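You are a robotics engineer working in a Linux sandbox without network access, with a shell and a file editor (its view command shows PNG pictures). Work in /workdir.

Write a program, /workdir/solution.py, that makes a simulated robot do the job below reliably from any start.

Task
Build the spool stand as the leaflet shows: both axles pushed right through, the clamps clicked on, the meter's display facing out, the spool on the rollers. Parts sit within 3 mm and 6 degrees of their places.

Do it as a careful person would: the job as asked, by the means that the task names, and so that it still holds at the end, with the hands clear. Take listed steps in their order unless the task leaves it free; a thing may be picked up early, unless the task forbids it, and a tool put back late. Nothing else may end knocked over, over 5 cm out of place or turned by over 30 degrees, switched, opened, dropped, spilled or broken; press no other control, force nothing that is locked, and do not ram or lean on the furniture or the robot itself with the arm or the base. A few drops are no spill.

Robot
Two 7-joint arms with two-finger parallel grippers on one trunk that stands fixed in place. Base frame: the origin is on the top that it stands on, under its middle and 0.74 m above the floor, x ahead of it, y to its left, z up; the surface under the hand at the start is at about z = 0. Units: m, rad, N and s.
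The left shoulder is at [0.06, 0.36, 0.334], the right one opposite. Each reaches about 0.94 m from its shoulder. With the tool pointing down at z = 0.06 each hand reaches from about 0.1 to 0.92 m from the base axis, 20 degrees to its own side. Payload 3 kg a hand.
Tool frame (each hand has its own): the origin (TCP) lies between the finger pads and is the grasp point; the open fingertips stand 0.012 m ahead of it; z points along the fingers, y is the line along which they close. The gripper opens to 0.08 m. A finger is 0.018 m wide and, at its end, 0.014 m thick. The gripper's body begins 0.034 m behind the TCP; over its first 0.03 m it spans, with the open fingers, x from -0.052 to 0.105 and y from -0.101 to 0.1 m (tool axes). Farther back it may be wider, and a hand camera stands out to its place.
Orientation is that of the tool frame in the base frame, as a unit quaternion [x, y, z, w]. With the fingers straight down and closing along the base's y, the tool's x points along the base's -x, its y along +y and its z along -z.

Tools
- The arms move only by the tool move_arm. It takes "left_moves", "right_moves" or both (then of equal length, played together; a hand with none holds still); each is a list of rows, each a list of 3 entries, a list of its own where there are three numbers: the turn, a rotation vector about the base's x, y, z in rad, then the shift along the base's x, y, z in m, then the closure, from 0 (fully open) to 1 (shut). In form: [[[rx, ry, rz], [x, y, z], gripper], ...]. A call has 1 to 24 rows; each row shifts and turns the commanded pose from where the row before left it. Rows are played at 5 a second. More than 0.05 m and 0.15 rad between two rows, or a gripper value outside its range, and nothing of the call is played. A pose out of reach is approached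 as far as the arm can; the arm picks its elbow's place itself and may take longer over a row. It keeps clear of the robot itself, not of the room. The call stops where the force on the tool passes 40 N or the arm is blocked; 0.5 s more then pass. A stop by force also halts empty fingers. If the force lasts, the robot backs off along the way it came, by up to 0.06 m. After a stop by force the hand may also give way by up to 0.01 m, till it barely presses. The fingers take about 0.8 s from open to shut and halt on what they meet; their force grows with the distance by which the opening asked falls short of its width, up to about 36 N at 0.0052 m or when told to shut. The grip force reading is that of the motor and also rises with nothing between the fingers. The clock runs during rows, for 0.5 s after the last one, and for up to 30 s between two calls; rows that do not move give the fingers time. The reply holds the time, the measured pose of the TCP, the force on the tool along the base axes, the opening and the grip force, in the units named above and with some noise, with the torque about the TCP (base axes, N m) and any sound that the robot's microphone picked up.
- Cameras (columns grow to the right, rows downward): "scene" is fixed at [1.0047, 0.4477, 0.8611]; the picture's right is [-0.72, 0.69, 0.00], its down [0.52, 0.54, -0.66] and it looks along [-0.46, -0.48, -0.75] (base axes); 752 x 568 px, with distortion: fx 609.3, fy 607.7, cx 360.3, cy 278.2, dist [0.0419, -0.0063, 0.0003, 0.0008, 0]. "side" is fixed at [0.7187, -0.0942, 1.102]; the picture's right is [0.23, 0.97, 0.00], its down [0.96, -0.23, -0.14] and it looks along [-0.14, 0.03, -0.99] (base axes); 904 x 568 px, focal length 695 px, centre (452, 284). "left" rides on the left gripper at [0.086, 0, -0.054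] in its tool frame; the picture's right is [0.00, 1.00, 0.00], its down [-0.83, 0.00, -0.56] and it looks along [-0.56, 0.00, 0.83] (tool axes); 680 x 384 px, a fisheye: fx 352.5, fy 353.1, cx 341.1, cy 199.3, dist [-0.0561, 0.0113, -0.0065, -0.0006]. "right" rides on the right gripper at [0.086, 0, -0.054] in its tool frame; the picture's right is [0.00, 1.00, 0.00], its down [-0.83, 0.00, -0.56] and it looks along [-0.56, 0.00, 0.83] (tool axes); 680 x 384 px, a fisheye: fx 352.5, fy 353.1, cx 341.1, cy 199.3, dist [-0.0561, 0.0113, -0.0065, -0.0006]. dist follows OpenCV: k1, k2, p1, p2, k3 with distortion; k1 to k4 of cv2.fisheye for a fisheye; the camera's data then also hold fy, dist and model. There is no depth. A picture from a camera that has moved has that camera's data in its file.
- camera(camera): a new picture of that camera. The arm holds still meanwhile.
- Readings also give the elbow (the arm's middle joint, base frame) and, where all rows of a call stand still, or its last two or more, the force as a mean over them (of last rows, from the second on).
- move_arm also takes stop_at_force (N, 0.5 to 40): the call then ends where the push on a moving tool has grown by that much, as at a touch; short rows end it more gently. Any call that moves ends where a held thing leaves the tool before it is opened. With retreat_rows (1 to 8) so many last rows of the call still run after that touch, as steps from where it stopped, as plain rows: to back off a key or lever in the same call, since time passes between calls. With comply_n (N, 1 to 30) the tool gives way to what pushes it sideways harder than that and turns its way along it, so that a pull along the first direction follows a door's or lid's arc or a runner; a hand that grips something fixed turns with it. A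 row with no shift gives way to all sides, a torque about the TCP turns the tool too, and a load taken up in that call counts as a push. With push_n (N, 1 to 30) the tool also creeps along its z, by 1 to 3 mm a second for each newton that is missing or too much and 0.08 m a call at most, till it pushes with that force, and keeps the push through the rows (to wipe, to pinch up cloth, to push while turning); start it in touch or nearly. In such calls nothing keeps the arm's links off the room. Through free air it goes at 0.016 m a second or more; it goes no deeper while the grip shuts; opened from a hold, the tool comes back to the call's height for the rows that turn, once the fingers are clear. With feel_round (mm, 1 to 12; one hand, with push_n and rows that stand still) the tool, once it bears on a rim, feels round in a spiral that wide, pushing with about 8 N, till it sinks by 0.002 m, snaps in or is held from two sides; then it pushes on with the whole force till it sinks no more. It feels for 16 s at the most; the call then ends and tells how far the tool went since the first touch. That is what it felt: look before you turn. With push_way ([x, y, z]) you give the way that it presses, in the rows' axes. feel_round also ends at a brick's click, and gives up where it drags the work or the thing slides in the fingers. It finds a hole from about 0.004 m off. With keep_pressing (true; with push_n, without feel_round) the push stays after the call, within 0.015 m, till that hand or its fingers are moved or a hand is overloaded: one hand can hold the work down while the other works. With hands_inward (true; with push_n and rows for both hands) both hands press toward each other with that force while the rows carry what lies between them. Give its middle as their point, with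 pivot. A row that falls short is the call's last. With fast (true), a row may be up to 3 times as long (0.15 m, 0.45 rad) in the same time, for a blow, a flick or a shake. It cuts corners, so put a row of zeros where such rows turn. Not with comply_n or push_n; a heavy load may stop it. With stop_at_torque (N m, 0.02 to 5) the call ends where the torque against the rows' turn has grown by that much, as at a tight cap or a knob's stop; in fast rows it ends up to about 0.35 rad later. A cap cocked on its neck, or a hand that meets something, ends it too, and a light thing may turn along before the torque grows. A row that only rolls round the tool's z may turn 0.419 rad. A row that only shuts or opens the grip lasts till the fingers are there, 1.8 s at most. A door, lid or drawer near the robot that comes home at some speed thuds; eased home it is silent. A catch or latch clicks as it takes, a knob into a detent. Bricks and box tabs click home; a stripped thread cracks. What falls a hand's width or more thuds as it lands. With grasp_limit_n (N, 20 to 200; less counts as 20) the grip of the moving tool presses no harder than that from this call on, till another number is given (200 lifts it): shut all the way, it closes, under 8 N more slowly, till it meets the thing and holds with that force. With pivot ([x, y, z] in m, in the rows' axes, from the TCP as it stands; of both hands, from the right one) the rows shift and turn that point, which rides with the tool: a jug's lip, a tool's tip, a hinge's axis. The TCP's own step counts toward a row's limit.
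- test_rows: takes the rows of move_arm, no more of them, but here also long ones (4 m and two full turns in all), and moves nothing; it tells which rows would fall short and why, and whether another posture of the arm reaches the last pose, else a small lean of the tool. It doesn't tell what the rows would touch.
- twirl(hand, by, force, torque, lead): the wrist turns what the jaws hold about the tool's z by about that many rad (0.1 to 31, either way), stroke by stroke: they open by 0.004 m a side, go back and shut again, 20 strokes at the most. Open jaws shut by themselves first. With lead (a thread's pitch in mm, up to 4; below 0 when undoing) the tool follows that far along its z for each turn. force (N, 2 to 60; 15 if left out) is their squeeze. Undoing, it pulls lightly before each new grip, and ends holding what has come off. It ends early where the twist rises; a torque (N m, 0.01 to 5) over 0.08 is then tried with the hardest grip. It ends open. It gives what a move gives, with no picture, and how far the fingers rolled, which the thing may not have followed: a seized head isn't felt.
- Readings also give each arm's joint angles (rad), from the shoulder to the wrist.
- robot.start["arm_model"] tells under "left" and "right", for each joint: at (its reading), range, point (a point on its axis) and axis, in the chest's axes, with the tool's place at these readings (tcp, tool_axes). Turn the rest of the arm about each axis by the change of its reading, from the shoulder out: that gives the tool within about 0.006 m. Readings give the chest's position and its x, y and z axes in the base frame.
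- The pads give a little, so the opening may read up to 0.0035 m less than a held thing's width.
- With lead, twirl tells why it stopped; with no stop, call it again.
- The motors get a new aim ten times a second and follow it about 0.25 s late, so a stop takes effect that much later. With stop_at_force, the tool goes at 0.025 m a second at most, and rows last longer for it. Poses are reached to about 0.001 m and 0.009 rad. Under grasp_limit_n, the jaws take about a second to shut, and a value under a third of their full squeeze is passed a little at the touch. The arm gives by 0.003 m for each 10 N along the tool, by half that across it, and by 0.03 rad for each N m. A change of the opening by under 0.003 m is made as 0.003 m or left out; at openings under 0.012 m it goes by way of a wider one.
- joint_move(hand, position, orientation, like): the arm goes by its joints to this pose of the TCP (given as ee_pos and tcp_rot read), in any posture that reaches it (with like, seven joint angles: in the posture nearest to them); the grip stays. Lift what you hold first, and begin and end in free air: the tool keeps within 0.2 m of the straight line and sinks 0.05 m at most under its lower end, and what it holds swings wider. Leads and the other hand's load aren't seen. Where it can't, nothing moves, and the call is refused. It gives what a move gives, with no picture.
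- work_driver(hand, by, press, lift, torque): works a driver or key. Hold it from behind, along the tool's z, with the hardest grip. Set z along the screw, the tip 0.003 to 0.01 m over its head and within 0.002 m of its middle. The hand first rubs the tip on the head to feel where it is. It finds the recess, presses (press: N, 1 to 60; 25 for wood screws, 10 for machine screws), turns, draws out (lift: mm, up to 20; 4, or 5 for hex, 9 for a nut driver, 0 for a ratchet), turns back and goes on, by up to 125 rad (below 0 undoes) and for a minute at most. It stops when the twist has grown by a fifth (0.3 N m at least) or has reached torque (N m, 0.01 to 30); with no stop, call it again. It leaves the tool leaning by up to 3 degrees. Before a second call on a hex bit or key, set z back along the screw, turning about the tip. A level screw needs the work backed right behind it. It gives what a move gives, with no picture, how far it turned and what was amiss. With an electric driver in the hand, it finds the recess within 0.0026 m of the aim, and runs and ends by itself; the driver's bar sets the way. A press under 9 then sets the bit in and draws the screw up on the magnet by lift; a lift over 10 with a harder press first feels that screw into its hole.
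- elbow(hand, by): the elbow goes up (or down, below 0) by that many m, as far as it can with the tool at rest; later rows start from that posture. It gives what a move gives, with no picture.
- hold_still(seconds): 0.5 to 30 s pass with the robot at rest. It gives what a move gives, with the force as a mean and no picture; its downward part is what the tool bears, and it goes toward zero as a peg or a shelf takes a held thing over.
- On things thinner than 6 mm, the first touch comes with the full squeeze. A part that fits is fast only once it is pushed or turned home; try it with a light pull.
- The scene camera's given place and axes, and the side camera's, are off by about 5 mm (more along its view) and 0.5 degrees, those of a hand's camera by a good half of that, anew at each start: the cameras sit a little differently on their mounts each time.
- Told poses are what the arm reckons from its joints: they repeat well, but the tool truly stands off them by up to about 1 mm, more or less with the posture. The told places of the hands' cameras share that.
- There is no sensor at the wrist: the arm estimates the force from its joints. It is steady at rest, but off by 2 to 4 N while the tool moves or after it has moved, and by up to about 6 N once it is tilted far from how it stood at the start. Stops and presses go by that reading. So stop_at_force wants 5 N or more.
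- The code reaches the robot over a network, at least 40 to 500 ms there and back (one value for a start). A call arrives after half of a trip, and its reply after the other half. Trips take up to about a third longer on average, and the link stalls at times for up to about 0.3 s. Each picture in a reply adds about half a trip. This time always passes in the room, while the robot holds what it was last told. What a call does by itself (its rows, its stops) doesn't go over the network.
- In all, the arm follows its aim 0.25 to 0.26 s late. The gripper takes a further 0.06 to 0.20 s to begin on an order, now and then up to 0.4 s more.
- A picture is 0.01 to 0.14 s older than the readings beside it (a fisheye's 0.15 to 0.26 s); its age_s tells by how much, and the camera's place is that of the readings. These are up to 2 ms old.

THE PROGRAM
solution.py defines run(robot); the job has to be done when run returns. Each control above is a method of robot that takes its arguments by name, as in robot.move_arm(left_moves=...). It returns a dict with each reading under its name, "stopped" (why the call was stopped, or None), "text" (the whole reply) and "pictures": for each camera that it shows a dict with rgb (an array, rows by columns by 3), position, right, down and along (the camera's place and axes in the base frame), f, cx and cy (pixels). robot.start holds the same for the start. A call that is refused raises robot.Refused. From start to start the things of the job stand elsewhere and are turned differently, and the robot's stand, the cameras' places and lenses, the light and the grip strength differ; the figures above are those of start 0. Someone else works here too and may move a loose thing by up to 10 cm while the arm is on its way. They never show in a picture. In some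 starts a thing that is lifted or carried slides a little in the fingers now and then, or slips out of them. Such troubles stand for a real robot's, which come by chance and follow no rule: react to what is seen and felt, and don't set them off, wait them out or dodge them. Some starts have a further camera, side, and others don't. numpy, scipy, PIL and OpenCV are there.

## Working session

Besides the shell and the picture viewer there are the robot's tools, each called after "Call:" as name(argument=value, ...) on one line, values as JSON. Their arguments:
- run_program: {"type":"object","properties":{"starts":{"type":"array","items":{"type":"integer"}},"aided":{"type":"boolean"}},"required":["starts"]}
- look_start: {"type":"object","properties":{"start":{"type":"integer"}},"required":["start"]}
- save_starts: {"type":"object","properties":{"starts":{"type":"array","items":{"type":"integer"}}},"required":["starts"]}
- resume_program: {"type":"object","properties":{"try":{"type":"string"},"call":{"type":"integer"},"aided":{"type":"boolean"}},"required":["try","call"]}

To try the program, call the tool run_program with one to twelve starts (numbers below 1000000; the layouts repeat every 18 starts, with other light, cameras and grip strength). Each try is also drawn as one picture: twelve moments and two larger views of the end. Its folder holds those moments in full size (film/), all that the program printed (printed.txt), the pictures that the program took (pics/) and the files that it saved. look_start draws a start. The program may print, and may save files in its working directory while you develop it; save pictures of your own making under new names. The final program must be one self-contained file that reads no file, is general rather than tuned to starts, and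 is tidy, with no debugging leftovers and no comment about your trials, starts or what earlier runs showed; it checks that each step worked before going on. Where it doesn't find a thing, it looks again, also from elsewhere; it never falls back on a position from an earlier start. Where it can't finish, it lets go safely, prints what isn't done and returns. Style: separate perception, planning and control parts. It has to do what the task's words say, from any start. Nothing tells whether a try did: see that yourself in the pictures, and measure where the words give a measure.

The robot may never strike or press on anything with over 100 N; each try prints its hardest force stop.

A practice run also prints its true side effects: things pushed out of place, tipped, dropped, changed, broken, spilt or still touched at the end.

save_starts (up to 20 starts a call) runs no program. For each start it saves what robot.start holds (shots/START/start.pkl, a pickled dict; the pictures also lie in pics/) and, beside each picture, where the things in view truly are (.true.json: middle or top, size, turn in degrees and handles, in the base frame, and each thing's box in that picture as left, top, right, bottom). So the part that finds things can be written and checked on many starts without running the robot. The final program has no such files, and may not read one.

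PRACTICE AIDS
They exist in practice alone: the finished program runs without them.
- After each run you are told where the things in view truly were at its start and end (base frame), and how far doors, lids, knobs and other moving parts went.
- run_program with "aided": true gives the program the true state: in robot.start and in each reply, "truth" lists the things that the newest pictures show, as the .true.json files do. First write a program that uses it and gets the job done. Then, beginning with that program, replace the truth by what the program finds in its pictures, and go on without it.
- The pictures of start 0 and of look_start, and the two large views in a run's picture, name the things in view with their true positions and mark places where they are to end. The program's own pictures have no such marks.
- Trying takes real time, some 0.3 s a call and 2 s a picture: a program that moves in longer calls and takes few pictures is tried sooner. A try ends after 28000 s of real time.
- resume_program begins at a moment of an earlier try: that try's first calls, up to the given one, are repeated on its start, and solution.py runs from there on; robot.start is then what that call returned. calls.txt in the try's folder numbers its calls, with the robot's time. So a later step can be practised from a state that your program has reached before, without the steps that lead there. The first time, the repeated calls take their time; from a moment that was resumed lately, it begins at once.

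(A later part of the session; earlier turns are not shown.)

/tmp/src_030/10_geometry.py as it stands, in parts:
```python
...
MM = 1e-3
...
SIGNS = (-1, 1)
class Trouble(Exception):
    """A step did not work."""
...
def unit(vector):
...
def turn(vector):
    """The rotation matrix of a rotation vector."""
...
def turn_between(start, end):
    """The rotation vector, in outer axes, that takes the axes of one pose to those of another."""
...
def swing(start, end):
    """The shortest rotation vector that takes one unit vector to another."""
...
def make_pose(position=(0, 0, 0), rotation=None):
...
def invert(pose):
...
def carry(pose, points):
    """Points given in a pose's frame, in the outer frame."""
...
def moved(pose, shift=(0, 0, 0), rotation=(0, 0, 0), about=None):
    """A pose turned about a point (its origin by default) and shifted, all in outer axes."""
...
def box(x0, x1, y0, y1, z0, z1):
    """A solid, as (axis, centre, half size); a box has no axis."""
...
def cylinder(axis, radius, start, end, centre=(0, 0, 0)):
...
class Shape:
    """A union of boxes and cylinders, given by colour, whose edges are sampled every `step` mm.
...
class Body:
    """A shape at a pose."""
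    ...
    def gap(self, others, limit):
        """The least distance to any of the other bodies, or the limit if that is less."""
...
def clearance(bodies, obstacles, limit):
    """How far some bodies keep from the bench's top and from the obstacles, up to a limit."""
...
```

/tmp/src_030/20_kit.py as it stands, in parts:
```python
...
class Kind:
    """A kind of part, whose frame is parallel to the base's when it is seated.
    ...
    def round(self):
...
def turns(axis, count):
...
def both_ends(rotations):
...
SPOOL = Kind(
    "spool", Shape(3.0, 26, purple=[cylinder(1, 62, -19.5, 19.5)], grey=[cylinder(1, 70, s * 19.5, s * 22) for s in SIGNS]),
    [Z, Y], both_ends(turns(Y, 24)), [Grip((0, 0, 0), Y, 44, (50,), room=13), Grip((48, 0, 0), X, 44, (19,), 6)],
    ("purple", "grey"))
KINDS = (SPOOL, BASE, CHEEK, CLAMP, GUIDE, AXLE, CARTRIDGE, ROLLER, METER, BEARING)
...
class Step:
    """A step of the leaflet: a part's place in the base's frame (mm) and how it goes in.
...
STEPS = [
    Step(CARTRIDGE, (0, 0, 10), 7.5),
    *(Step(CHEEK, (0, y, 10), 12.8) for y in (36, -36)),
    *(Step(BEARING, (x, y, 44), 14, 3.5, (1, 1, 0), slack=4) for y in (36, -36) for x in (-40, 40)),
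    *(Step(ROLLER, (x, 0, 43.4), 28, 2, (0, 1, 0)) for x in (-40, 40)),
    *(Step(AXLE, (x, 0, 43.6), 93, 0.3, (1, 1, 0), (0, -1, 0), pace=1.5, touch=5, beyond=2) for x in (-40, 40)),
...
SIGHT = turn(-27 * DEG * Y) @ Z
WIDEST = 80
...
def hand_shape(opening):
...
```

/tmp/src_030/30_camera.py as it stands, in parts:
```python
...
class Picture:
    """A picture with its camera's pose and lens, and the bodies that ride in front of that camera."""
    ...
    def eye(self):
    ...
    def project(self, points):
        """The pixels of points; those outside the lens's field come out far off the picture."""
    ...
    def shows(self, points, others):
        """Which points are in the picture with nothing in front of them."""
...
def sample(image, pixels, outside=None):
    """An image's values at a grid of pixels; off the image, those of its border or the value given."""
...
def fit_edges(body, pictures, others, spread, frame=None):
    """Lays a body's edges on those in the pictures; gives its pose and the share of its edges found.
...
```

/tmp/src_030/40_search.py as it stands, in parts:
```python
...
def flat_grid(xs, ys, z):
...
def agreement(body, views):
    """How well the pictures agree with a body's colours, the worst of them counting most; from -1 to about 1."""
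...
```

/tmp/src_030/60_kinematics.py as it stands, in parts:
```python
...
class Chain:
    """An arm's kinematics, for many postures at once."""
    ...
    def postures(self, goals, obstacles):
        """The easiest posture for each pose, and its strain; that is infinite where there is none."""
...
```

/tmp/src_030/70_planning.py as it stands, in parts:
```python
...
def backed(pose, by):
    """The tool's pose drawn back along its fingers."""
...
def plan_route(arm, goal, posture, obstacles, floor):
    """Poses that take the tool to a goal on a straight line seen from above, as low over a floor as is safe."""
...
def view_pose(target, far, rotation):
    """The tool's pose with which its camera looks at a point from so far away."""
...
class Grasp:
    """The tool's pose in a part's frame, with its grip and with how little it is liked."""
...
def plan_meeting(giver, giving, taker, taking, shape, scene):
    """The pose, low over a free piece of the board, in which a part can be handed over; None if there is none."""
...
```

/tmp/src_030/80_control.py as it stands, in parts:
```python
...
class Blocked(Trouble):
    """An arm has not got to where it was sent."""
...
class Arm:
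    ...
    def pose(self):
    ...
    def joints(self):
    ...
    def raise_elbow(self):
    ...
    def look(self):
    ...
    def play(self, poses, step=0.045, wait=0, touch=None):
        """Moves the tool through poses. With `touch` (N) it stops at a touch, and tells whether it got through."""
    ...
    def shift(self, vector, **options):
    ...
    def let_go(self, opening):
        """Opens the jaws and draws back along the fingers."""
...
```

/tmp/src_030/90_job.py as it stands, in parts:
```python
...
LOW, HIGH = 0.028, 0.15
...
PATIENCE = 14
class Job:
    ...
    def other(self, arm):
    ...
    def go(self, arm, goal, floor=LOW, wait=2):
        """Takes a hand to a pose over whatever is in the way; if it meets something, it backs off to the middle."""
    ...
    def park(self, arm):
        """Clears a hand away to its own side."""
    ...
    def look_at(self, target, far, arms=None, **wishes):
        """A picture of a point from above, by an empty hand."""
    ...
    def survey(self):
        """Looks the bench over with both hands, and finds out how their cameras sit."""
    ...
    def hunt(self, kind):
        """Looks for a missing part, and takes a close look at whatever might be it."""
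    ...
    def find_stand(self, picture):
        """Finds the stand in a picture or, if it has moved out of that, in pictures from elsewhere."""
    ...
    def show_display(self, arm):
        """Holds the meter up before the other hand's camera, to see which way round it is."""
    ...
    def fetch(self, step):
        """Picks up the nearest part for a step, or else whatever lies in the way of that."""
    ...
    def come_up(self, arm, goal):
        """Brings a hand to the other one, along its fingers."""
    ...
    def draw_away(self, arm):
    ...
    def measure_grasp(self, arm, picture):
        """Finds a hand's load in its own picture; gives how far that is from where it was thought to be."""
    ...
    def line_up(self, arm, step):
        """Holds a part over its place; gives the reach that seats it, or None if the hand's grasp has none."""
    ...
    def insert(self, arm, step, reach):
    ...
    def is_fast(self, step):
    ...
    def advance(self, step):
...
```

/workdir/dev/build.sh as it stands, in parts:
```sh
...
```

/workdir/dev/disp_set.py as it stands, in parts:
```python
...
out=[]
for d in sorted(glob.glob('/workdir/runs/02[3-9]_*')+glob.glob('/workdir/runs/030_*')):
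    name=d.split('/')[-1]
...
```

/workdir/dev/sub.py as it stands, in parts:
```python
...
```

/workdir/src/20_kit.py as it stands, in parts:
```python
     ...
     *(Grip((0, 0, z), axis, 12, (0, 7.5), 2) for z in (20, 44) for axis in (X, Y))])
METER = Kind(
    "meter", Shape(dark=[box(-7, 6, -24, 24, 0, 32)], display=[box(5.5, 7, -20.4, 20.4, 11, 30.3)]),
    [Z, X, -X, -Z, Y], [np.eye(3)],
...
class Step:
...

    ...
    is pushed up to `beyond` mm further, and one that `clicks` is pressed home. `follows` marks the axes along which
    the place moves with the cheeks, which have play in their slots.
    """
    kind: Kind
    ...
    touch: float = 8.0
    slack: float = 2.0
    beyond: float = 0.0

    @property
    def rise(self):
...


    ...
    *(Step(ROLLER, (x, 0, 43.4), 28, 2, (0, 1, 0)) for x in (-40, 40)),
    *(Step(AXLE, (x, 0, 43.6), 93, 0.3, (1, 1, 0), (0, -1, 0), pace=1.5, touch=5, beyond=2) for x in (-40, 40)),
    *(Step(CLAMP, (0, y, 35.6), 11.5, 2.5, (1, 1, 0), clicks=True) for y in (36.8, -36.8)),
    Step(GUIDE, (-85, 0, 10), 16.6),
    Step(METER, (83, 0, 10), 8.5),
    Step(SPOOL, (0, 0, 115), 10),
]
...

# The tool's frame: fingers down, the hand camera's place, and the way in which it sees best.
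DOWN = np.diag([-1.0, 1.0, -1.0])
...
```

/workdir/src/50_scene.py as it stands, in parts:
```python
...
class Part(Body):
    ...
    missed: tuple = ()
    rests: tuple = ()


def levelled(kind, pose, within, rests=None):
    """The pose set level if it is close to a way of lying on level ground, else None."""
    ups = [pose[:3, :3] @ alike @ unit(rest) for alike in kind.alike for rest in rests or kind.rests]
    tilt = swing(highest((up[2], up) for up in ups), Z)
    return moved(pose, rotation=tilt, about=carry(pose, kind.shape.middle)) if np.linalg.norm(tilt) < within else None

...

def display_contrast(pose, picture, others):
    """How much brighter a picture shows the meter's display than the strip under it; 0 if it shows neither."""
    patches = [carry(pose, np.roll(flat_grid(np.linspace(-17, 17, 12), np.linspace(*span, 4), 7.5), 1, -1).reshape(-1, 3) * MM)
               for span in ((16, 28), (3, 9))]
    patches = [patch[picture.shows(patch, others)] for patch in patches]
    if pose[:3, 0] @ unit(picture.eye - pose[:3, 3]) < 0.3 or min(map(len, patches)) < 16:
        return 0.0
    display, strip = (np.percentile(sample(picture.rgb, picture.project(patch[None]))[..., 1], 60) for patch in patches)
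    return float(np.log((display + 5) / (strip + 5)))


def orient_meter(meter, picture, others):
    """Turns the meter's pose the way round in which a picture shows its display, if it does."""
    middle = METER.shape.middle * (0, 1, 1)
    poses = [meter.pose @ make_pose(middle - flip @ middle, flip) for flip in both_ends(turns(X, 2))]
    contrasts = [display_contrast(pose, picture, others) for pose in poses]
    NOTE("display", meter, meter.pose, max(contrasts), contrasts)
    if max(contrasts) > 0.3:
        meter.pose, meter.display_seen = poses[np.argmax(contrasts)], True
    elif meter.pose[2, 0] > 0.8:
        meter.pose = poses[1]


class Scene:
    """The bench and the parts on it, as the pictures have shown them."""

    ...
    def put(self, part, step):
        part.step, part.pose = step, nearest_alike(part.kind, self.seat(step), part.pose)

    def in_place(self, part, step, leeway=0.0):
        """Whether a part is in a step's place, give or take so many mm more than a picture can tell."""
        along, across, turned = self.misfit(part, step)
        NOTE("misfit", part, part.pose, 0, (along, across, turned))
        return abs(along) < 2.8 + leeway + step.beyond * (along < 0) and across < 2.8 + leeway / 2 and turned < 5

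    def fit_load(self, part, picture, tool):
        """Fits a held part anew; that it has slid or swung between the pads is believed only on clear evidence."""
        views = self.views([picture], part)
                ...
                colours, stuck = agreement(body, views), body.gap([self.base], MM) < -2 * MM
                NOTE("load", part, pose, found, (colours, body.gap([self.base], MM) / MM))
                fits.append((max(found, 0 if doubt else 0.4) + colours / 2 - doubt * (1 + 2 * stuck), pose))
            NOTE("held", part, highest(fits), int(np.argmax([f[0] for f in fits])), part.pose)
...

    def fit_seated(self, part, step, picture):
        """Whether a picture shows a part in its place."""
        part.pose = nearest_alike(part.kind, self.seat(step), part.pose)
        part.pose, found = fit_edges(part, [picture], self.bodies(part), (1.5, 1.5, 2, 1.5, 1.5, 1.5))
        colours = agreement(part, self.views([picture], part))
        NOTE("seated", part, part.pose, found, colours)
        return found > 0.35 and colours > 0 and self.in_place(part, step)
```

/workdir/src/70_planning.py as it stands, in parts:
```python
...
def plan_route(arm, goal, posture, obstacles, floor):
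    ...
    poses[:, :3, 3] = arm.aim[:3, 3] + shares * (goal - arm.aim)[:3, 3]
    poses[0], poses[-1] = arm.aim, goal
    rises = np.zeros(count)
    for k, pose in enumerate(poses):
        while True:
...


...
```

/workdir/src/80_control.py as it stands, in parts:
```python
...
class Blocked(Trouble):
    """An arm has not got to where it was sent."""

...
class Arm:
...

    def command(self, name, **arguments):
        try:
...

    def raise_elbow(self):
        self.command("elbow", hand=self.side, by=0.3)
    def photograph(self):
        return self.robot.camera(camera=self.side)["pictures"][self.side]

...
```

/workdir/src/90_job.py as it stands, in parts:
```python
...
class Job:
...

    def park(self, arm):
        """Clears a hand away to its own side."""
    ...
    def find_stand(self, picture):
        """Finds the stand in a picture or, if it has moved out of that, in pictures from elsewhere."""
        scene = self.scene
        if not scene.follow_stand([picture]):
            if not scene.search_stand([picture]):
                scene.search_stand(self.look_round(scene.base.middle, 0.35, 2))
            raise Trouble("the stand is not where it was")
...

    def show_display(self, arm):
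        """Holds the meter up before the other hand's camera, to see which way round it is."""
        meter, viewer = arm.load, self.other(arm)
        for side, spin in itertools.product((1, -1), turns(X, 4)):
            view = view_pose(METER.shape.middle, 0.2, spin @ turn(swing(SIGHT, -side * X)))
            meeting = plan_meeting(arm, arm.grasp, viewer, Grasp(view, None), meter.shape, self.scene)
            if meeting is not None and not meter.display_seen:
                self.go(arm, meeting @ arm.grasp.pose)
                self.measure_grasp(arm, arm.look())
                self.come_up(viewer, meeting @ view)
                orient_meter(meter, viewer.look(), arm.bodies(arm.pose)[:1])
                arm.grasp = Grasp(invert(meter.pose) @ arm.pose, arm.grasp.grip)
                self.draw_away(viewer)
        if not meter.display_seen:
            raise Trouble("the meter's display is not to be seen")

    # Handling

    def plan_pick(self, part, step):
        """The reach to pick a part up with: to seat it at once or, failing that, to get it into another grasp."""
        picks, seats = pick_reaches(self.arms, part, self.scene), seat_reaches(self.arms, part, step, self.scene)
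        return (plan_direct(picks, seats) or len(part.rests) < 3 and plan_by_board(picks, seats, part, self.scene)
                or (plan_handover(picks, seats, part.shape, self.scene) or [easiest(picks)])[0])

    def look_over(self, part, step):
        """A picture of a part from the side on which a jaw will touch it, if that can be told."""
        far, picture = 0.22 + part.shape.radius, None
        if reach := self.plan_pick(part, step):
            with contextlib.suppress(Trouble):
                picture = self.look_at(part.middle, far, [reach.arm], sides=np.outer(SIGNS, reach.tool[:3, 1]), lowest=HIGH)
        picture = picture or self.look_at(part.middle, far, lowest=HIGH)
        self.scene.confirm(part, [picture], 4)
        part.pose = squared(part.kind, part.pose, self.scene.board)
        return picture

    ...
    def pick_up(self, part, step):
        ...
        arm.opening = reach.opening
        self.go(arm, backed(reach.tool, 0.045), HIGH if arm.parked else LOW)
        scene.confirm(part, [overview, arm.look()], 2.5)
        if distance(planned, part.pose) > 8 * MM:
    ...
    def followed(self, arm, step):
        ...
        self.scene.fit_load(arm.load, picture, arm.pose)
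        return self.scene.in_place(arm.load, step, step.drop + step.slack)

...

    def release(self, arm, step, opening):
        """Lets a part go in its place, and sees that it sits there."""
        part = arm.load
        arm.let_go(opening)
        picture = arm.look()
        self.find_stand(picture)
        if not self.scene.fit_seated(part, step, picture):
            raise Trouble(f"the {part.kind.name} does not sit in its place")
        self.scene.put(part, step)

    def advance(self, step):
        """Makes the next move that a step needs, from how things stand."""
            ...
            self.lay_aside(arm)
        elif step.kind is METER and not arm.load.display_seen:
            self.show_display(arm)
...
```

```bash
cd /workdir && export OMP_NUM_THREADS=1 && cat > /tmp/e.py <<'EOF'
import sys; sys.path.insert(0,'/workdir/dev')
from sub import *
between('20','# The robot\'s post and','# The tool\'s frame','''# The robot's post and the columns of its arms, in the base frame.
TRUNK = Shape(20.0, anything=[cylinder(2, 50, 0, 900), *(cylinder(2, radius, 0, top, (60, s * 360, 0)) for s in SIGNS
                                                         for radius, top in ((98, 150), (80, 700)))])

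''')
EOF
python /tmp/e.py; cat > /tmp/q2.py <<'EOF'
import sys,re; sys.path.insert(0,'/workdir/dev')
from load import *
out,model,replies=pickle.load(open('/workdir/runs/031_start16/probe.pkl','rb'))
chest=make_pose((0,0,0.334)); C={s:Chain(model[s],chest) for s in model}
obs=[Body(TRUNK,np.eye(4))]
import collections
T=collections.defaultdict(dict); Q=[]
for side,tag,poses,text in out:
    if tag[0]=='spool':
        q,st=C[side].postures(np.array(poses[3:5]),obs); print(side,tag,'ok' if 'every' in text else 'NO',st,q[1],'%d'%(1000*clearance([Body(hand_shape(70),p) for p in poses[3:5]],obs,0.1))); continue
    m=re.search(r'\(row (\d+): ([^;]*);',text); k=int(m.group(1))-1 if m else 22
    q,st=C[side].postures(np.array(poses),obs)
    ok=np.isfinite(st)&np.array([Body(hand_shape(56),p).gap(obs,0.01)>0 for p in poses])
    mine=next((i for i in range(2,22) if not ok[i]),22)
    T[tag[2:]][round(tag[1],2)]='%4d'%(20*(mine-k)) if k>2 else '   .'
    if m and 2<k<mine: Q.append((tag[1:],m.group(2)[-12:],st[k],q[k]))
print(' '*18,' '.join('%4d'%(y*1000) for y in next(iter(T.values()))))
for k,v in T.items(): print('%-18s'%str(k),' '.join(v.values()))
for q in Q[::3]: print(np.array(q[0]),q[1],'%.1f'%q[2],q[3])
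EOF
python /tmp/q2.py
```

```text
left ('spool', 45, -30) ok [inf inf] [ 1.53 -0.31  0.    3.03 -0.51  0.86 -3.55] -41
left ('spool', 45, -15) NO [inf inf] [ 1.37 -0.59  0.    3.04 -0.34  0.71 -3.89] 3
left ('spool', 45, 0) NO [inf inf] [ 1.21 -1.44  0.    3.04 -0.    1.08  1.96] 18
left ('spool', 45, 15) NO [inf inf] [ 0.89 -1.73  0.    3.04  0.29  1.39  1.72] 5
left ('spool', 45, 30) NO [inf inf] [ 0.54 -1.72  0.    3.04  0.59  1.43  1.44] -5
left ('spool', 45, 45) NO [inf inf] [ 0.53 -0.43  0.    3.04  1.03  0.93  0.56] -9
left ('spool', 45, 60) NO [inf inf] [ 0.31 -0.04  0.    3.04  1.03  1.11  0.14] -9
left ('spool', -135, -30) ok [inf inf] [ 1.53 -0.31  0.    3.03 -0.51  0.86 -0.4 ] -41
left ('spool', -135, -15) NO [inf inf] [ 1.37 -0.59  0.    3.04 -0.34  0.71 -0.75] 27
left ('spool', -135, 0) NO [inf inf] [ 1.21 -1.44  0.    3.04 -0.    1.08 -1.18] 18
left ('spool', -135, 15) NO [inf inf] [ 0.89 -1.73  0.    3.04  0.29  1.39 -1.42] 5
left ('spool', -135, 30) NO [inf inf] [ 0.54 -1.72  0.    3.04  0.59  1.43 -1.7 ] -5
left ('spool', -135, 45) NO [inf inf] [ 0.53 -0.43  0.    3.04  1.03  0.93 -2.59] -9
left ('spool', -135, 60) NO [inf inf] [ 0.31 -0.04  0.    3.04  1.03  1.11 -3.  ] -9
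right ('spool', 45, -30) ok [inf inf] [ 1.42  0.23  0.    2.43 -1.43  0.3   1.99] -41
right ('spool', 45, -15) ok [inf inf] [ 1.42  0.23  0.    2.44 -0.55  0.3   1.15] 3
right ('spool', 45, 0) NO [inf inf] [ 1.43  0.27  0.    2.3  -0.    0.57  0.64] 18
right ('spool', 45, 15) NO [1.44 1.34] [ 0.51  0.59  0.9   2.08 -0.38  0.94  0.85] 5
right ('spool', 45, 30) NO [1.07 0.86] [0.91 0.59 0.45 1.85 0.03 1.21 0.55] -5
right ('spool', 45, 45) NO [1.14 1.14] [1.27 0.74 0.   1.55 0.34 1.57 0.36] -9
right ('spool', 45, 60) NO [1.57 1.24] [1.23 0.99 0.   1.22 0.4  1.91 0.37] -9
right ('spool', -135, -30) ok [inf inf] [ 1.42  0.23  0.    2.43 -1.43  0.3  -1.15] -41
right ('spool', -135, -15) ok [inf inf] [ 1.42  0.23  0.    2.44 -0.55  0.3  -1.99] 27
right ('spool', -135, 0) NO [inf inf] [ 1.43  0.27  0.    2.3  -0.    0.57 -2.5 ] 18
right ('spool', -135, 15) NO [1.44 1.31] [ 0.51  0.59  0.9   2.08 -0.38  0.94 -2.29] 5
right ('spool', -135, 30) NO [1.17 0.95] [ 0.91  0.59  0.45  1.85  0.03  1.21 -2.59] -5
right ('spool', -135, 45) NO [1.25 1.29] [ 0.91  0.79  0.45  1.57  0.07  1.53 -2.61] -9
right ('spool', -135, 60) NO [1.74 1.45] [ 1.23  0.99  0.    1.22  0.4   1.91 -2.77] -9
                   -350 -300 -250 -200 -150 -100  -50    0   50  100  150  200  250  300  350  400  450
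(0.03, 0, 0)          .    .    0  -20 -100  -80  -80  -40 -120 -160 -240 -120 -120  -80  -80  -80 -120
(0.03, 0, 30)         .    .  -40  -20  -60  -60  -40  -60  -40  -80 -160  -60 -100  -60  -40  -40  -80
(0.03, -45, 0)        .    .    0    0  -80  -40  -40  -40  -40  -80 -240 -100 -100  -80 -140 -100  -80
(0.03, -90, 0)        .    .  -20  -40  -80  -80  -40  -20  -40 -160 -160 -120 -120  -80  -80  -80 -120
(0.03, -90, 30)       .    .  -20  -80  -60  -80  -20  -20  -20 -100 -120  -80  -80  -60  -40  -40  -80
(0.03, -135, 0)       .    .  -20  -40  -80  -20  -40  -40  -40 -160 -240 -100 -100  -80 -120 -140 -160
(0.03, -180, 0)       .    .    0    0  -80  -80  -40  -40  -40 -120 -240 -140 -160 -120 -140 -140 -140
(0.03, -180, 30)      .    .  -20  -20  -60  -60  -20  -60  -40  -80 -160  -60 -100  -80  -60  -40  -40
(0.13, 0, 0)          .    .    0    0 -100 -180 -260 -280 -380 -400 -200 -140 -120 -100  -80 -100 -100
(0.13, 0, 30)         .    .    0  -40  -80 -100 -200 -240 -320 -360 -320 -280 -240 -220 -200 -200 -220
(0.13, -45, 0)        .    .  -20    0 -120 -160 -260 -360 -340 -360 -200 -140 -120 -100  -80 -100 -100
(0.13, -90, 0)        .    .  -20   40 -120 -180 -280 -280 -400 -400 -200 -140 -120 -100  -80 -100 -100
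(0.13, -90, 30)       .    .  -20  -20  -80 -100 -220 -240 -340 -360 -320 -280 -240 -200 -200 -200 -220
(0.13, -135, 0)       .    .    0   40 -120 -180 -240 -360 -380 -400 -200 -140 -120 -100  -80 -100 -100
(0.13, -180, 0)       .    .    0    0 -120 -180 -300 -340 -380 -400 -200 -140 -120  -80  -80  -80  -80
(0.13, -180, 30)      .    .   20  -40  -80 -100 -200 -280 -320 -360 -320 -280 -240 -200 -200 -200 -200
[  -0.25    0.13 -180.     30.  ] he other arm 1.6 [ 1.29  0.56  0.    1.82  0.6   1.01 -2.24]
```

```bash
cd /workdir && export OMP_NUM_THREADS=1 && python - <<'EOF'
import sys; sys.path.insert(0,'/workdir/dev')
from load import *
from notes import picture_at
ims=[]
for n in (16,0):
    s=start(n); p=Picture(s['pictures']['scene']); ims.append(overlay(p,[Body(TRUNK,np.eye(4))],w=680,h=568))
sheet(ims,2)
EOF
```

```text
(no output)
```

View /tmp/s.png

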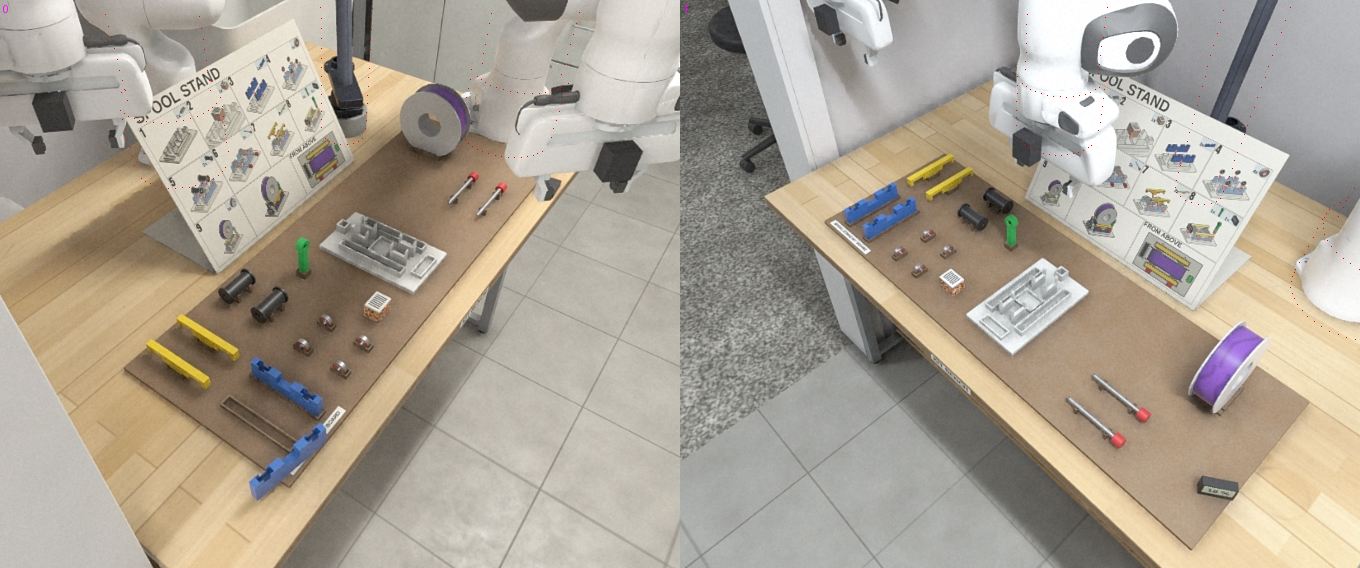

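```bash
cd /workdir && export OMP_NUM_THREADS=1 && python - <<'EOF'
import sys,re; sys.path.insert(0,'/workdir/dev')
from load import *
for d in sorted(glob.glob('/workdir/runs/029_*')+glob.glob('/workdir/runs/030_*')):
    name=d.split('/')[-1]; log,notes=runlog(name); st=[(n[0],n[4]) for n in notes if n[1]=='state']
    for i,(m,k,r) in enumerate(log):
        for l in r['text'].split('\n'):
            if 'out of reach' in l and not(name=='030_start52' and i>510): print(name,i,next((s for j,s in st if j>=i),None),len(list(k.values())[0]),l.replace('hand out of reach, approached as far as the arm can','')[:150])
out,model,replies=pickle.load(open('/workdir/runs/031_start16/probe.pkl','rb'))
print(set(o[3][:32] for o in out))
EOF
grep -n "fall short" -r dev/*.py | head -3
```

```text
029_start40 18 0 5 right : row 1
029_start40 59 1 5 right : row 1
029_start40 62 1 5 right : row 1
029_start40 79 2 5 right : row 1
029_start40 127 4 5 right : row 1
029_start40 156 4 5 right : row 1
029_start40 205 6 5 right : row 1
029_start40 286 9 5 right : row 1
029_start40 319 11 4 left : row 1
029_start40 321 11 5 right : row 1
029_start40 371 13 4 left : row 1
029_start40 374 13 4 left : row 1
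029_start40 382 13 4 left : row 1
029_start40 397 14 4 left : row 1
029_start40 423 15 4 left : row 1
029_start41 37 1 5 right : row 1
029_start41 40 1 5 right : row 1
029_start41 48 1 5 right : row 1
029_start41 58 2 5 right : row 1
029_start41 61 2 5 right : row 1
029_start41 91 3 5 right : row 1
029_start41 94 3 5 right : row 1
029_start41 102 3 5 right : row 1
029_start41 113 4 5 right : row 1
029_start41 116 4 5 right : row 1
029_start41 133 5 5 right : row 1
029_start41 136 5 5 right : row 1
029_start41 154 6 5 right : row 1
029_start41 157 6 5 right : row 1
029_start41 165 6 5 right : row 1
029_start41 208 8 5 right : row 1
029_start41 226 9 5 right : row 1
029_start41 239 9 5 right : row 1
029_start41 254 10 5 right : row 1
029_start41 261 10 5 right : row 1
029_start41 282 11 5 right : row 1
029_start41 320 13 5 right : row 1
029_start41 323 13 5 right : row 1
029_start41 326 13 4 left : row 1
029_start41 334 13 4 left : row 1
029_start41 353 14 4 left : row 1
029_start41 379 15 4 left : row 1
029_start42 18 0 5 right : row 1
029_start42 21 0 5 right : row 1
029_start42 55 1 5 right : row 1
029_start42 112 4 5 right : row 1
029_start42 135 5 5 right : row 1
029_start42 143 5 5 right : row 1
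029_start42 155 6 5 right : row 1
029_start42 158 6 5 right : row 1
029_start42 167 6 5 right : row 1
029_start42 250 9 5 right : row 1
029_start42 291 11 4 left : row 1
029_start42 293 11 5 right : row 1
029_start42 319 12 5 right : row 1
029_start42 339 13 5 right : row 1
029_start42 342 13 4 left : row 1
029_start42 345 13 4 left : row 1
029_start42 365 14 4 left : row 1
029_start42 408 15 4 left : row 1
029_start42 418 15 4 left : row 1
029_start44 18 0 5 right : row 1
029_start44 21 0 5 right : row 1
029_start44 68 2 5 right : row 1
029_start44 117 4 5 right : row 1
029_start44 134 5 5 right : row 1
029_start44 137 5 5 right : row 1
029_start44 159 6 5 right : row 1
029_start44 253 9 5 right : row 1
029_start44 287 11 4 left : row 1
029_start44 289 11 5 right : row 1
029_start44 334 13 4 left : row 1
029_start44 337 13 4 left : row 1
029_start44 347 13 4 left : row 1
029_start44 370 14 4 left : row 1
029_start44 398 15 5 right : row 1
029_start44 400 15 4 left : row 1
029_start44 410 15 4 left : row 1
029_start45 18 0 5 right : row 1
029_start45 49 1 5 right : row 1
029_start45 105 4 5 right : row 1
029_start45 126 5 5 right : row 1
029_start45 134 5 5 right : row 1
029_start45 145 6 5 right : row 1
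029_start45 148 6 5 right : row 1
029_start45 238 9 5 right : row 1
029_start45 270 11 4 left : row 1
029_start45 272 11 5 right : row 1
029_start45 318 13 4 left : row 1
029_start45 321 13 4 left : row 1
029_start45 329 13 4 left : row 1
029_start45 366 15 4 left : row 1
029_start45 376 15 4 left : row 1
029_start46 16 0 5 right : row 1
029_start46 19 0 5 right : row 1
029_start46 22 0 5 right : row 1
029_start46 58 1 5 right : row 1
029_start46 116 4 5 right : row 1
029_start46 124 4 5 right : row 1
029_start46 136 5 5 right : row 1
029_start46 139 5 5 right : row 1
029_start46 161 6 5 right : row 1
029_start46 197 7 5 right : row 1
029_start46 229 8 5 right : row 1
029_start46 236 8 5 right : row 1
029_start46 244 8 5 right : row 1
029_start46 264 9 5 right : row 1
029_start46 304 11 4 left : row 1
029_start46 306 11 5 right : row 1
029_start46 344 11 4 left : row 1
029_start46 348 11 5 right : row 1
029_start46 361 11 5 right : row 1
029_start46 364 11 5 right : row 1
029_start46 413 13 4 left : row 1
029_start46 432 14 4 left : row 1
029_start46 435 14 4 left : row 1
029_start46 441 14 4 left : row 1
029_start46 444 14 4 left : row 1
029_start46 467 14 4 left : row 1
029_start46 537 14 5 right : row 1
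029_start46 558 15 4 left : row 1
029_start46 561 15 4 left : row 1
029_start46 569 15 4 left : row 1
030_start47 2 0 5 right : row 1
030_start47 13 0 5 right : row 1
030_start47 16 0 5 right : row 1
030_start47 25 0 5 right : row 1
030_start47 44 1 5 right : row 1
030_start47 47 1 5 right : row 1
030_start47 55 1 5 right : row 1
030_start47 69 2 5 right : row 1
030_start47 72 2 5 right : row 1
030_start47 93 3 5 right : row 1
030_start47 96 3 5 right : row 1
030_start47 105 3 5 right : row 1
030_start47 116 4 5 right : row 1
030_start47 119 4 5 right : row 1
030_start47 141 5 5 right : row 1
030_start47 160 6 5 right : row 1
030_start47 163 6 5 right : row 1
030_start47 186 7 5 right : row 1
030_start47 197 7 5 right : row 1
030_start47 202 7 5 right : row 1
030_start47 212 7 5 right : row 1
030_start47 232 8 5 right : row 1
030_start47 237 8 5 right : row 1
030_start47 256 8 5 right : row 1
030_start47 268 9 5 right : row 1
030_start47 293 10 5 right : row 1
030_start47 301 10 5 right : row 1
030_start47 317 11 5 right : row 1
030_start47 366 13 5 right : row 1
030_start47 374 13 5 right : row 1
030_start47 392 14 4 left : row 1
030_start47 405 14 5 right : row 1
030_start47 414 14 5 right : row 1
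030_start47 433 14 5 right : row 1
030_start47 449 14 4 left : row 1
030_start47 460 15 4 left : row 1
030_start49 18 0 5 right : row 1
030_start49 61 2 5 right : row 1
030_start49 84 3 5 right : row 1
030_start49 106 4 5 right : row 1
030_start49 116 4 5 right : row 1
030_start49 151 6 5 right : row 1
030_start49 161 6 5 right : row 1
030_start49 176 7 5 right : row 1
030_start49 196 8 5 right : row 1
030_start49 203 8 5 right : row 1
030_start49 212 8 5 right : row 1
030_start49 222 9 5 right : row 1
030_start49 270 11 4 left : row 1
030_start49 272 11 5 right : row 1
030_start49 324 13 4 left : row 1
030_start49 347 14 4 left : row 1
030_start49 360 14 4 left : row 1
030_start49 387 15 4 left : row 1
030_start49 398 15 4 left : row 1
030_start50 18 0 5 right : row 1
030_start50 43 1 5 right : row 1
030_start50 58 2 5 right : row 1
030_start50 88 3 5 right : row 1
030_start50 111 4 5 right : row 1
030_start50 118 4 5 right : row 1
030_start50 133 5 5 right : row 1
030_start50 136 5 5 right : row 1
030_start50 155 6 5 right : row 1
030_start50 164 6 5 right : row 1
030_start50 226 9 5 right : row 1
030_start50 262 11 4 left : row 1
030_start50 264 11 5 right : row 1
030_start50 307 13 4 left : row 1
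030_start50 310 13 4 left : row 1
030_start50 318 13 4 left : row 1
030_start50 334 14 4 left : row 1
030_start50 365 15 4 left : row 1
030_start51 18 0 5 right : row 1
030_start51 63 0 5 right : row 1
030_start51 87 1 5 right : row 1
030_start51 90 1 5 right : row 1
030_start51 100 1 5 right : row 1
030_start51 110 2 5 right : row 1
030_start51 113 2 5 right : row 1
030_start51 137 3 5 right : row 1
030_start51 146 3 5 right : row 1
030_start51 158 4 5 right : row 1
030_start51 161 4 5 right : row 1
030_start51 172 4 5 right : row 1
030_start51 185 5 5 right : row 1
030_start51 188 5 5 right : row 1
030_start51 209 6 5 right : row 1
030_start51 212 6 5 right : row 1
030_start51 221 6 5 right : row 1
030_start51 292 9 5 right : row 1
030_start51 307 10 5 right : row 1
030_start51 315 10 5 right : row 1
030_start51 370 13 5 right : row 1
030_start51 373 13 5 right : row 1
030_start51 413 14 5 right : row 1
030_start51 415 14 4 left : row 1
030_start51 418 14 5 right : row 1
030_start51 480 14 4 left : row 1
030_start51 492 15 4 left : row 1
030_start51 495 15 4 left : row 1
030_start51 503 15 4 left : row 1
030_start52 20 0 5 right : row 1
030_start52 41 1 5 right : row 1
030_start52 157 5 5 right : row 1
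030_start52 173 6 5 right : row 1
030_start52 181 6 5 right : row 1
030_start52 201 7 5 right : row 1
030_start52 227 8 5 right : row 1
030_start52 237 9 5 right : row 1
030_start52 240 9 5 right : row 1
030_start52 248 9 5 right : row 1
030_start52 306 10 5 right : row 1
030_start52 328 11 5 right : row 1
030_start52 402 14 4 left : row 1
030_start52 405 14 5 right : row 1
030_start52 414 14 4 left : row 1
030_start52 419 14 4 left : row 1
030_start52 440 14 4 left : row 1
030_start52 444 14 5 right : row 1
030_start52 458 14 4 left : row 1
030_start52 461 14 4 left : row 1
030_start52 474 14 5 right : row 1
030_start52 488 14 4 left : row 1
030_start53 11 0 4 left : row 1
030_start53 19 0 5 right : row 1
030_start53 43 1 5 right : row 1
030_start53 64 2 5 right : row 1
030_start53 108 4 5 right : row 1
030_start53 129 5 5 right : row 1
030_start53 137 5 5 right : row 1
030_start53 149 6 5 right : row 1
030_start53 152 6 5 right : row 1
030_start53 195 8 5 right : row 1
030_start53 220 9 5 right : row 1
030_start53 292 11 4 left : row 1
030_start53 294 11 5 right : row 1
030_start53 307 11 5 right : row 1
030_start53 310 11 5 right : row 1
030_start53 329 12 5 right : row 1
030_start53 332 12 5 right : row 1
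030_start53 339 12 5 right : row 1
030_start53 352 13 5 right : row 1
030_start53 355 13 4 left : row 1
030_start53 358 13 4 left : row 1
030_start53 365 13 4 left : row 1
030_start53 392 14 4 left : row 1
030_start53 413 15 4 left : row 1
030_start54 18 0 5 right : row 1
030_start54 35 0 5 right : row 1
030_start54 41 0 4 left : row 1
030_start54 46 0 4 left : row 1
030_start54 84 1 5 right : row 1
030_start54 87 1 5 right : row 1
030_start54 104 2 5 right : row 1
030_start54 131 3 5 right : row 1
030_start54 158 4 5 right : row 1
030_start54 166 4 5 right : row 1
030_start54 177 5 5 right : row 1
030_start54 180 5 5 right : row 1
030_start54 200 6 5 right : row 1
030_start54 203 6 5 right : row 1
030_start54 212 6 5 right : row 1
030_start54 266 9 5 right : row 1
030_start54 291 10 4 left : row 1
030_start54 313 11 4 left : row 1
030_start54 315 11 5 right : row 1
030_start54 327 11 5 right : row 1
030_start54 330 11 5 right : row 1
030_start54 349 12 5 right : row 1
030_start54 352 12 5 right : row 1
030_start54 361 12 5 right : row 1
030_start54 373 13 5 right : row 1
030_start54 376 13 4 left : row 1
030_start54 379 13 4 left : row 1
030_start54 387 13 4 left : row 1
030_start54 404 14 4 left : row 1
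030_start54 432 15 4 left : row 1
030_start54 442 15 4 left : row 1
030_start55 18 0 5 right : row 1
030_start55 21 0 5 right : row 1
030_start55 66 2 5 right : row 1
030_start55 138 4 5 right : row 1
030_start55 146 4 5 right : row 1
030_start55 157 5 5 right : row 1
030_start55 160 5 5 right : row 1
030_start55 184 6 5 right : row 1
030_start55 227 8 5 right : row 1
030_start55 234 8 5 right : row 1
030_start55 253 9 5 right : row 1
030_start55 265 9 5 right : row 1
030_start55 300 11 4 left : row 1
030_start55 302 11 5 right : row 1
030_start55 353 13 4 left : row 1
030_start55 378 14 4 left : row 1
030_start55 401 15 4 left : row 1
030_start55 411 15 4 left : row 1
030_start56 18 0 5 right : row 1
030_start56 21 0 5 right : row 1
030_start56 53 1 5 right : row 1
030_start56 77 2 5 right : row 1
030_start56 84 2 5 right : row 1
030_start56 152 3 4 left : row 1
030_start56 162 3 5 right : row 1
030_start56 165 3 5 right : row 1
030_start56 171 3 4 left : row 1
030_start56 183 3 4 left : row 1
030_start56 187 3 4 left : row 1
030_start56 197 3 4 left : row 1
030_start56 204 3 4 left : row 1
030_start56 207 3 4 left : row 1
030_start56 219 3 5 right : row 1
030_start56 222 3 5 right : row 1
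030_start56 293 3 5 right : row 1
030_start57 18 0 5 right : row 1
030_start57 41 1 5 right : row 1
030_start57 44 1 5 right : row 1
030_start57 68 2 5 right : row 1
030_start57 96 3 5 right : row 1
030_start57 114 4 5 right : row 1
030_start57 122 4 5 right : row 1
030_start57 154 6 5 right : row 1
030_start57 162 6 5 right : row 1
030_start57 216 9 5 right : row 1
030_start57 257 9 5 right : row 1
030_start57 288 9 5 right : row 1
030_start57 296 9 5 right : row 1
030_start57 341 11 4 left : row 1
030_start57 343 11 5 right : row 1
030_start57 346 11 5 right : row 1
030_start57 366 12 5 right : row 1
030_start57 384 13 5 right : row 1
030_start57 387 13 4 left : row 1
030_start57 390 13 4 left : row 1
030_start57 411 14 4 left : row 1
030_start57 427 14 4 left : row 1
030_start57 511 15 4 left : row 1
030_start57 522 15 4 left : row 1
030_start58 18 0 5 right : row 1
030_start58 40 1 5 right : row 1
030_start58 43 1 5 right : row 1
030_start58 58 2 5 right : row 1
030_start58 84 3 5 right : row 1
030_start58 124 4 5 right : row 1
030_start58 133 4 5 right : row 1
030_start58 144 5 5 right : row 1
030_start58 147 5 5 right : row 1
030_start58 168 6 5 right : row 1
030_start58 176 6 5 right : row 1
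030_start58 253 9 5 right : row 1
030_start58 277 10 4 left : row 1
030_start58 282 10 4 left : row 1
030_start58 285 10 4 left : row 1
030_start58 289 10 4 left : row 1
030_start58 292 10 5 right : row 1
030_start58 296 10 4 left : row 1
030_start58 299 10 4 left : row 1
030_start58 302 10 5 right : row 1
030_start58 305 10 5 right : row 1
030_start58 314 10 5 right : row 1
030_start58 318 10 4 left : row 1
030_start58 323 10 4 left : row 1
030_start58 325 10 5 right : row 1
030_start58 334 10 4 left : row 1
030_start58 337 10 5 right : row 1
030_start58 356 11 5 right : row 1
030_start58 403 13 4 left : row 1
030_start58 406 13 4 left : row 1
030_start58 451 15 4 left : row 1
030_start58 460 15 4 left : row 1
030_start59 18 0 5 right : row 1
030_start59 84 0 5 right : row 1
030_start59 104 1 5 right : row 1
030_start59 107 1 5 right : row 1
030_start59 124 2 5 right : row 1
030_start59 146 3 5 right : row 1
030_start59 154 3 5 right : row 1
030_start59 166 4 5 right : row 1
030_start59 208 6 5 right : row 1
030_start59 211 6 5 right : row 1
030_start59 220 6 5 right : row 1
030_start59 278 9 5 right : row 1
030_start59 290 9 5 right : row 1
030_start59 313 10 5 right : row 1
030_start59 339 11 5 right : row 1
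030_start59 406 14 4 left : row 1
030_start59 425 15 4 left : row 1
030_start59 428 15 4 left : row 1
030_start59 437 15 4 left : row 1
030_start59 451 None 4 left : row 1
{'right hand would fall short: row', 'every row is in reach', 'left hand would fall short: row '}
```

```bash
cd /workdir && export OMP_NUM_THREADS=1 && cat > /tmp/e.py <<'EOF'
import sys; sys.path.insert(0,'/workdir/dev')
from sub import *
between('20','# The robot\'s post and','# The tool\'s frame','''# The robot's post and the columns of its arms, in the base frame.
TRUNK = Shape(20.0, anything=[cylinder(2, 48, 0, 170), cylinder(2, 25, 0, 350, (-25, 0, 0)), *(
    cylinder(2, radius, 0, top, (60, s * 360, 0)) for s in SIGNS for radius, top in ((98, 150), (75, 400)))])

''')
sub('20','''    slack: float = 2.0
''','''    slack: float = 3.2
''')
sub('20','pace=1.5, touch=5, beyond=2)','pace=1.5, touch=5, slack=2, beyond=2)')
sub('20','Step(SPOOL, (0, 0, 115), 10),','Step(SPOOL, (0, 0, 115), 10, slack=2.5),')
sub('20','Step(METER, (83, 0, 10), 8.5),','Step(METER, (83, 0, 10), 8.5, shows_from=(X,)),')
sub('20','''    beyond: float = 0.0
''','''    beyond: float = 0.0
    shows_from: tuple = ()
''')
sub('20','''    the place moves with the cheeks, which have play in their slots.
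''','''    the place moves with the cheeks, which have play in their slots. It is best checked from the sides in `shows_from`.
''')
sub('20','''METER = Kind(
    "meter", Shape(dark=[box(-7, 6, -24, 24, 0, 32)], display=[box(5.5, 7, -20.4, 20.4, 11, 30.3)]),''','''DISPLAY = box(5.5, 7, -20.4, 20.4, 11, 30.3)
METER = Kind(
    "meter", Shape(dark=[box(-7, 6, -24, 24, 0, 32)], display=[DISPLAY]),''')

between('50','def display_contrast(','class Scene:','''def display_contrast(pose, picture, others):
    """How much brighter a picture shows the meter's display than the frame round it; 0 if it shows too little."""
    face = np.roll(flat_grid(np.arange(-23, 24), np.arange(1, 32), 6.9), 1, -1).reshape(-1, 3) * MM
    lit = (np.abs(face - DISPLAY[1]) < DISPLAY[2]).all(1)
    face = carry(pose, face)
    shown = picture.shows(face, others)
    if pose[:3, 0] @ unit(picture.eye - face.mean(0)) < 0.25 or min((shown & lit).sum(), (shown & ~lit).sum()) < 100:
        return 0.0
    light = np.log(sample(picture.rgb, picture.project(face[None]))[0, :, 1] + 5)
    return float(light[shown & lit].mean() - light[shown & ~lit].mean())


def orient_meter(meter, picture, others):
    """Turns the meter's pose the way round in which a picture shows its display, if it does."""
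    middle = METER.shape.middle * (0, 1, 1)
    poses = [meter.pose @ make_pose(middle - flip @ middle, flip) for flip in both_ends(turns(X, 2))]
    contrasts = [display_contrast(pose, picture, others) for pose in poses]
    NOTE("display", meter, meter.pose, max(contrasts), contrasts)
    if max(contrasts) > 0.3:
        meter.pose, meter.display_seen = poses[np.argmax(contrasts)], True
    elif meter.pose[2, 0] > 0.8:
        meter.pose = poses[1]


''')
sub('50','''    rests: tuple = ()

''','''    rests: tuple = ()

    @property
    def oriented(self):
        """Whether it is known which way round the part is."""
        return self.display_seen or self.kind is not METER

''')
between('50','    def in_place(','    def fit_load(','''    def in_place(self, part, step, leeway=0.0):
        """Whether a part is in a step's place, give or take so many mm more than a picture can tell."""
        along, across, turned = self.misfit(part, step)
        NOTE("misfit", part, part.pose, 0, (along, across, turned))
        return (abs(along + step.beyond / 2) < 4 + leeway and across < 4 + leeway / 3
                and turned < 4 + 0.07 / part.shape.radius and part.oriented)

''')
sub('50','''                NOTE("load", part, pose, found, (colours, body.gap([self.base], MM) / MM))
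''','''                NOTE("load", part, pose, found, colours)
''')
between('50','    def fit_seated(',None,'''    def fit_seated(self, part, step, picture):
        """Whether a picture shows a part in its place, and the meter with its display facing out."""
        others = self.bodies(part)
        part.pose = nearest_alike(part.kind, self.seat(step), part.pose)
        part.pose, found = fit_edges(part, [picture], others, (1.5, 1.5, 2, 1.5, 1.5, 1.5))
        part.display_seen = part.kind is METER and display_contrast(part.pose, picture, others) > 0.3
        colours = agreement(part, self.views([picture], part))
        NOTE("seated", part, part.pose, found, (colours, part.display_seen))
        return colours > 0 and found + colours > 1.2 and self.in_place(part, step)
''')

sub('70','''    poses[0], poses[-1] = arm.aim, goal
    rises = np.zeros(count)
''','''    poses[0], poses[-1] = arm.aim, goal
    rises, obstacles = np.zeros(count), [body for body in obstacles if body.shape is not TRUNK]
''')

between('80','    def command(','    def raise_elbow(','''    def ask(self, name, **arguments):
        try:
            return getattr(self.robot, name)(**arguments)
        except self.robot.Refused as refusal:
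            raise Trouble(f"the robot refused: {refusal}") from refusal

    def command(self, name, **arguments):
        self.reply = self.ask(name, **arguments)
        self.snaps += "snap" in self.reply["text"]

    def rehearse(self, poses):
        """Makes sure that the robot could take the tool through poses."""
        poses = [self.aim, *poses[::-1][::1 + len(poses) // 24][::-1]]
        rows = [[turn_between(start, end).tolist(), (end - start)[:3, 3].tolist(), 1 - self.opening / WIDEST]
                for start, end in zip(poses, poses[1:])]
        if "would fall short" in self.ask("test_rows", **{f"{self.side}_moves": rows})["text"]:
            raise Blocked(f"the {self.side} arm would fall short")

''')
sub('80','''        return self.robot.camera(camera=self.side)["pictures"][self.side]''','''        return self.ask("camera", camera=self.side)["pictures"][self.side]''')
sub('80','"""An arm has not got to where it was sent."""','"""An arm can\'t get to where it is sent."""')

between('90','    def go(','    def park(','''    def go(self, arm, goal, floor=LOW, wait=2, onward=()):
        """Takes a hand to a pose over whatever is in the way, if it could then go on through some more poses.

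        If it is hindered, it backs off toward the middle.
        """
        obstacles = self.scene.obstacles()
        postures, strains = arm.chain.postures(goal[None], obstacles)
        if not np.isfinite(strains[0]):
            raise Trouble(f"the {arm.side} arm can't reach there")
        route = plan_route(arm, goal, postures[0], obstacles, floor)
        try:
            arm.rehearse([*route, *onward])
            arm.play(route, wait=wait)
        except Blocked:
            arm.chain.jams.append(postures[0])
            arm.shift(0.05 * unit(carry(self.scene.board, 0.4 * Z) - arm.aim[:3, 3]), step=0.02)
            raise
        if abs(arm.joints[2]) > abs(postures[0, 2]) + 0.3:
            arm.raise_elbow()

''')
sub('90','''        self.go(arm, backed(reach.tool, 0.045), HIGH if arm.parked else LOW)
''','''        self.go(arm, backed(reach.tool, 0.045), HIGH if arm.parked else LOW,
                onward=[reach.tool, moved(reach.tool, scene.way_out(part))])
''')
between('90','    def show_display(','    # Handling','''    def show_display(self, arm):
        """Holds the meter up before the other hand's camera, to see which way round it is."""
        meter, viewer = arm.load, self.other(arm)
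        for side, spin in itertools.product((1, -1), turns(X, 4)):
            view = view_pose(METER.shape.middle, 0.2, spin @ turn(swing(SIGHT, -side * X)))
            meeting = plan_meeting(arm, arm.grasp, viewer, Grasp(view, None), meter.shape, self.scene)
            if meeting is not None and not meter.display_seen:
                self.go(arm, meeting @ arm.grasp.pose)
                self.measure_grasp(arm, arm.look())
                self.come_up(viewer, meeting @ view)
                picture, hand = viewer.look(), arm.bodies(arm.pose)[:1]
                meter.pose, found = fit_edges(meter, [picture], hand, (4, 1.5, 4, 1, 3, 1), arm.pose)
                NOTE("shown", meter, meter.pose, found, 0)
                if found > 0.4:
                    orient_meter(meter, picture, hand)
                    arm.grasp = Grasp(invert(meter.pose) @ arm.pose, arm.grasp.grip)
                self.draw_away(viewer)
        if not meter.display_seen:
            raise Trouble("the meter's display is not to be seen")

    def inspect(self, part, step, pictures=()):
        """Takes a part as seated if one of two pictures from different sides shows it so; tells whether one does."""
        scene, pictures = self.scene, list(pictures)
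        for count in range(2):
            if count == len(pictures):
                seat, sides = scene.seat(step), [scene.base.pose[:3, :3] @ side for side in step.shows_from]
                pictures.append(self.look_at(carry(seat, part.shape.middle), 0.2 + part.shape.radius, unlike=pictures, sides=sides))
            self.find_stand(pictures[count])
            if scene.fit_seated(part, step, pictures[count]) and self.is_fast(step):
                scene.put(part, step)
                return True
        return False

''')
between('90','    def release(','    def advance(','''    def release(self, arm, step, opening):
        """Lets a part go in its place, and sees that it sits there."""
        part = arm.load
        arm.let_go(opening)
        if not self.inspect(part, step, [arm.look()]):
            raise Trouble(f"the {part.kind.name} does not sit in its place")

''')
sub('90','''        scene = self.scene
        if scene.missing(step.kind) and self.vain_hunts''','''        scene = self.scene
        if scene.missing(step.kind) and self.inspect(Part(step.kind.shape, scene.seat(step), step.kind), step):
            return
        if scene.missing(step.kind) and self.vain_hunts''')
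sub('50','''        part.step, part.pose = step, nearest_alike(part.kind, self.seat(step), part.pose)
''','''        part.step, part.pose = step, nearest_alike(part.kind, self.seat(step), part.pose)
        self.parts = [other for other in self.parts if other is not part] + [part]
''')
sub('90','step.drop + step.slack)','step.drop + step.slack / 2)')
sub('90','elif step.kind is METER and not arm.load.display_seen:','elif not arm.load.oriented:')
EOF
python /tmp/e.py && cat > dev/only.py <<'EOF'


def _build(job):
    job.survey()
    for kind in filter(job.scene.missing, KINDS):
        job.hunt(kind)
    for _ in range(PATIENCE):
        try:
            if not any(a.load for a in job.arms): job.fetch(STEPS[15])
            arm = next(a for a in job.arms if a.load)
            job.line_up(arm, STEPS[15]); print("over the stand with", arm.side, "after", _); break
        except Trouble as t:
            print(_, t)
Job.build = _build
EOF
dev/build.sh only.py
```

```text
2234 solution.py
```

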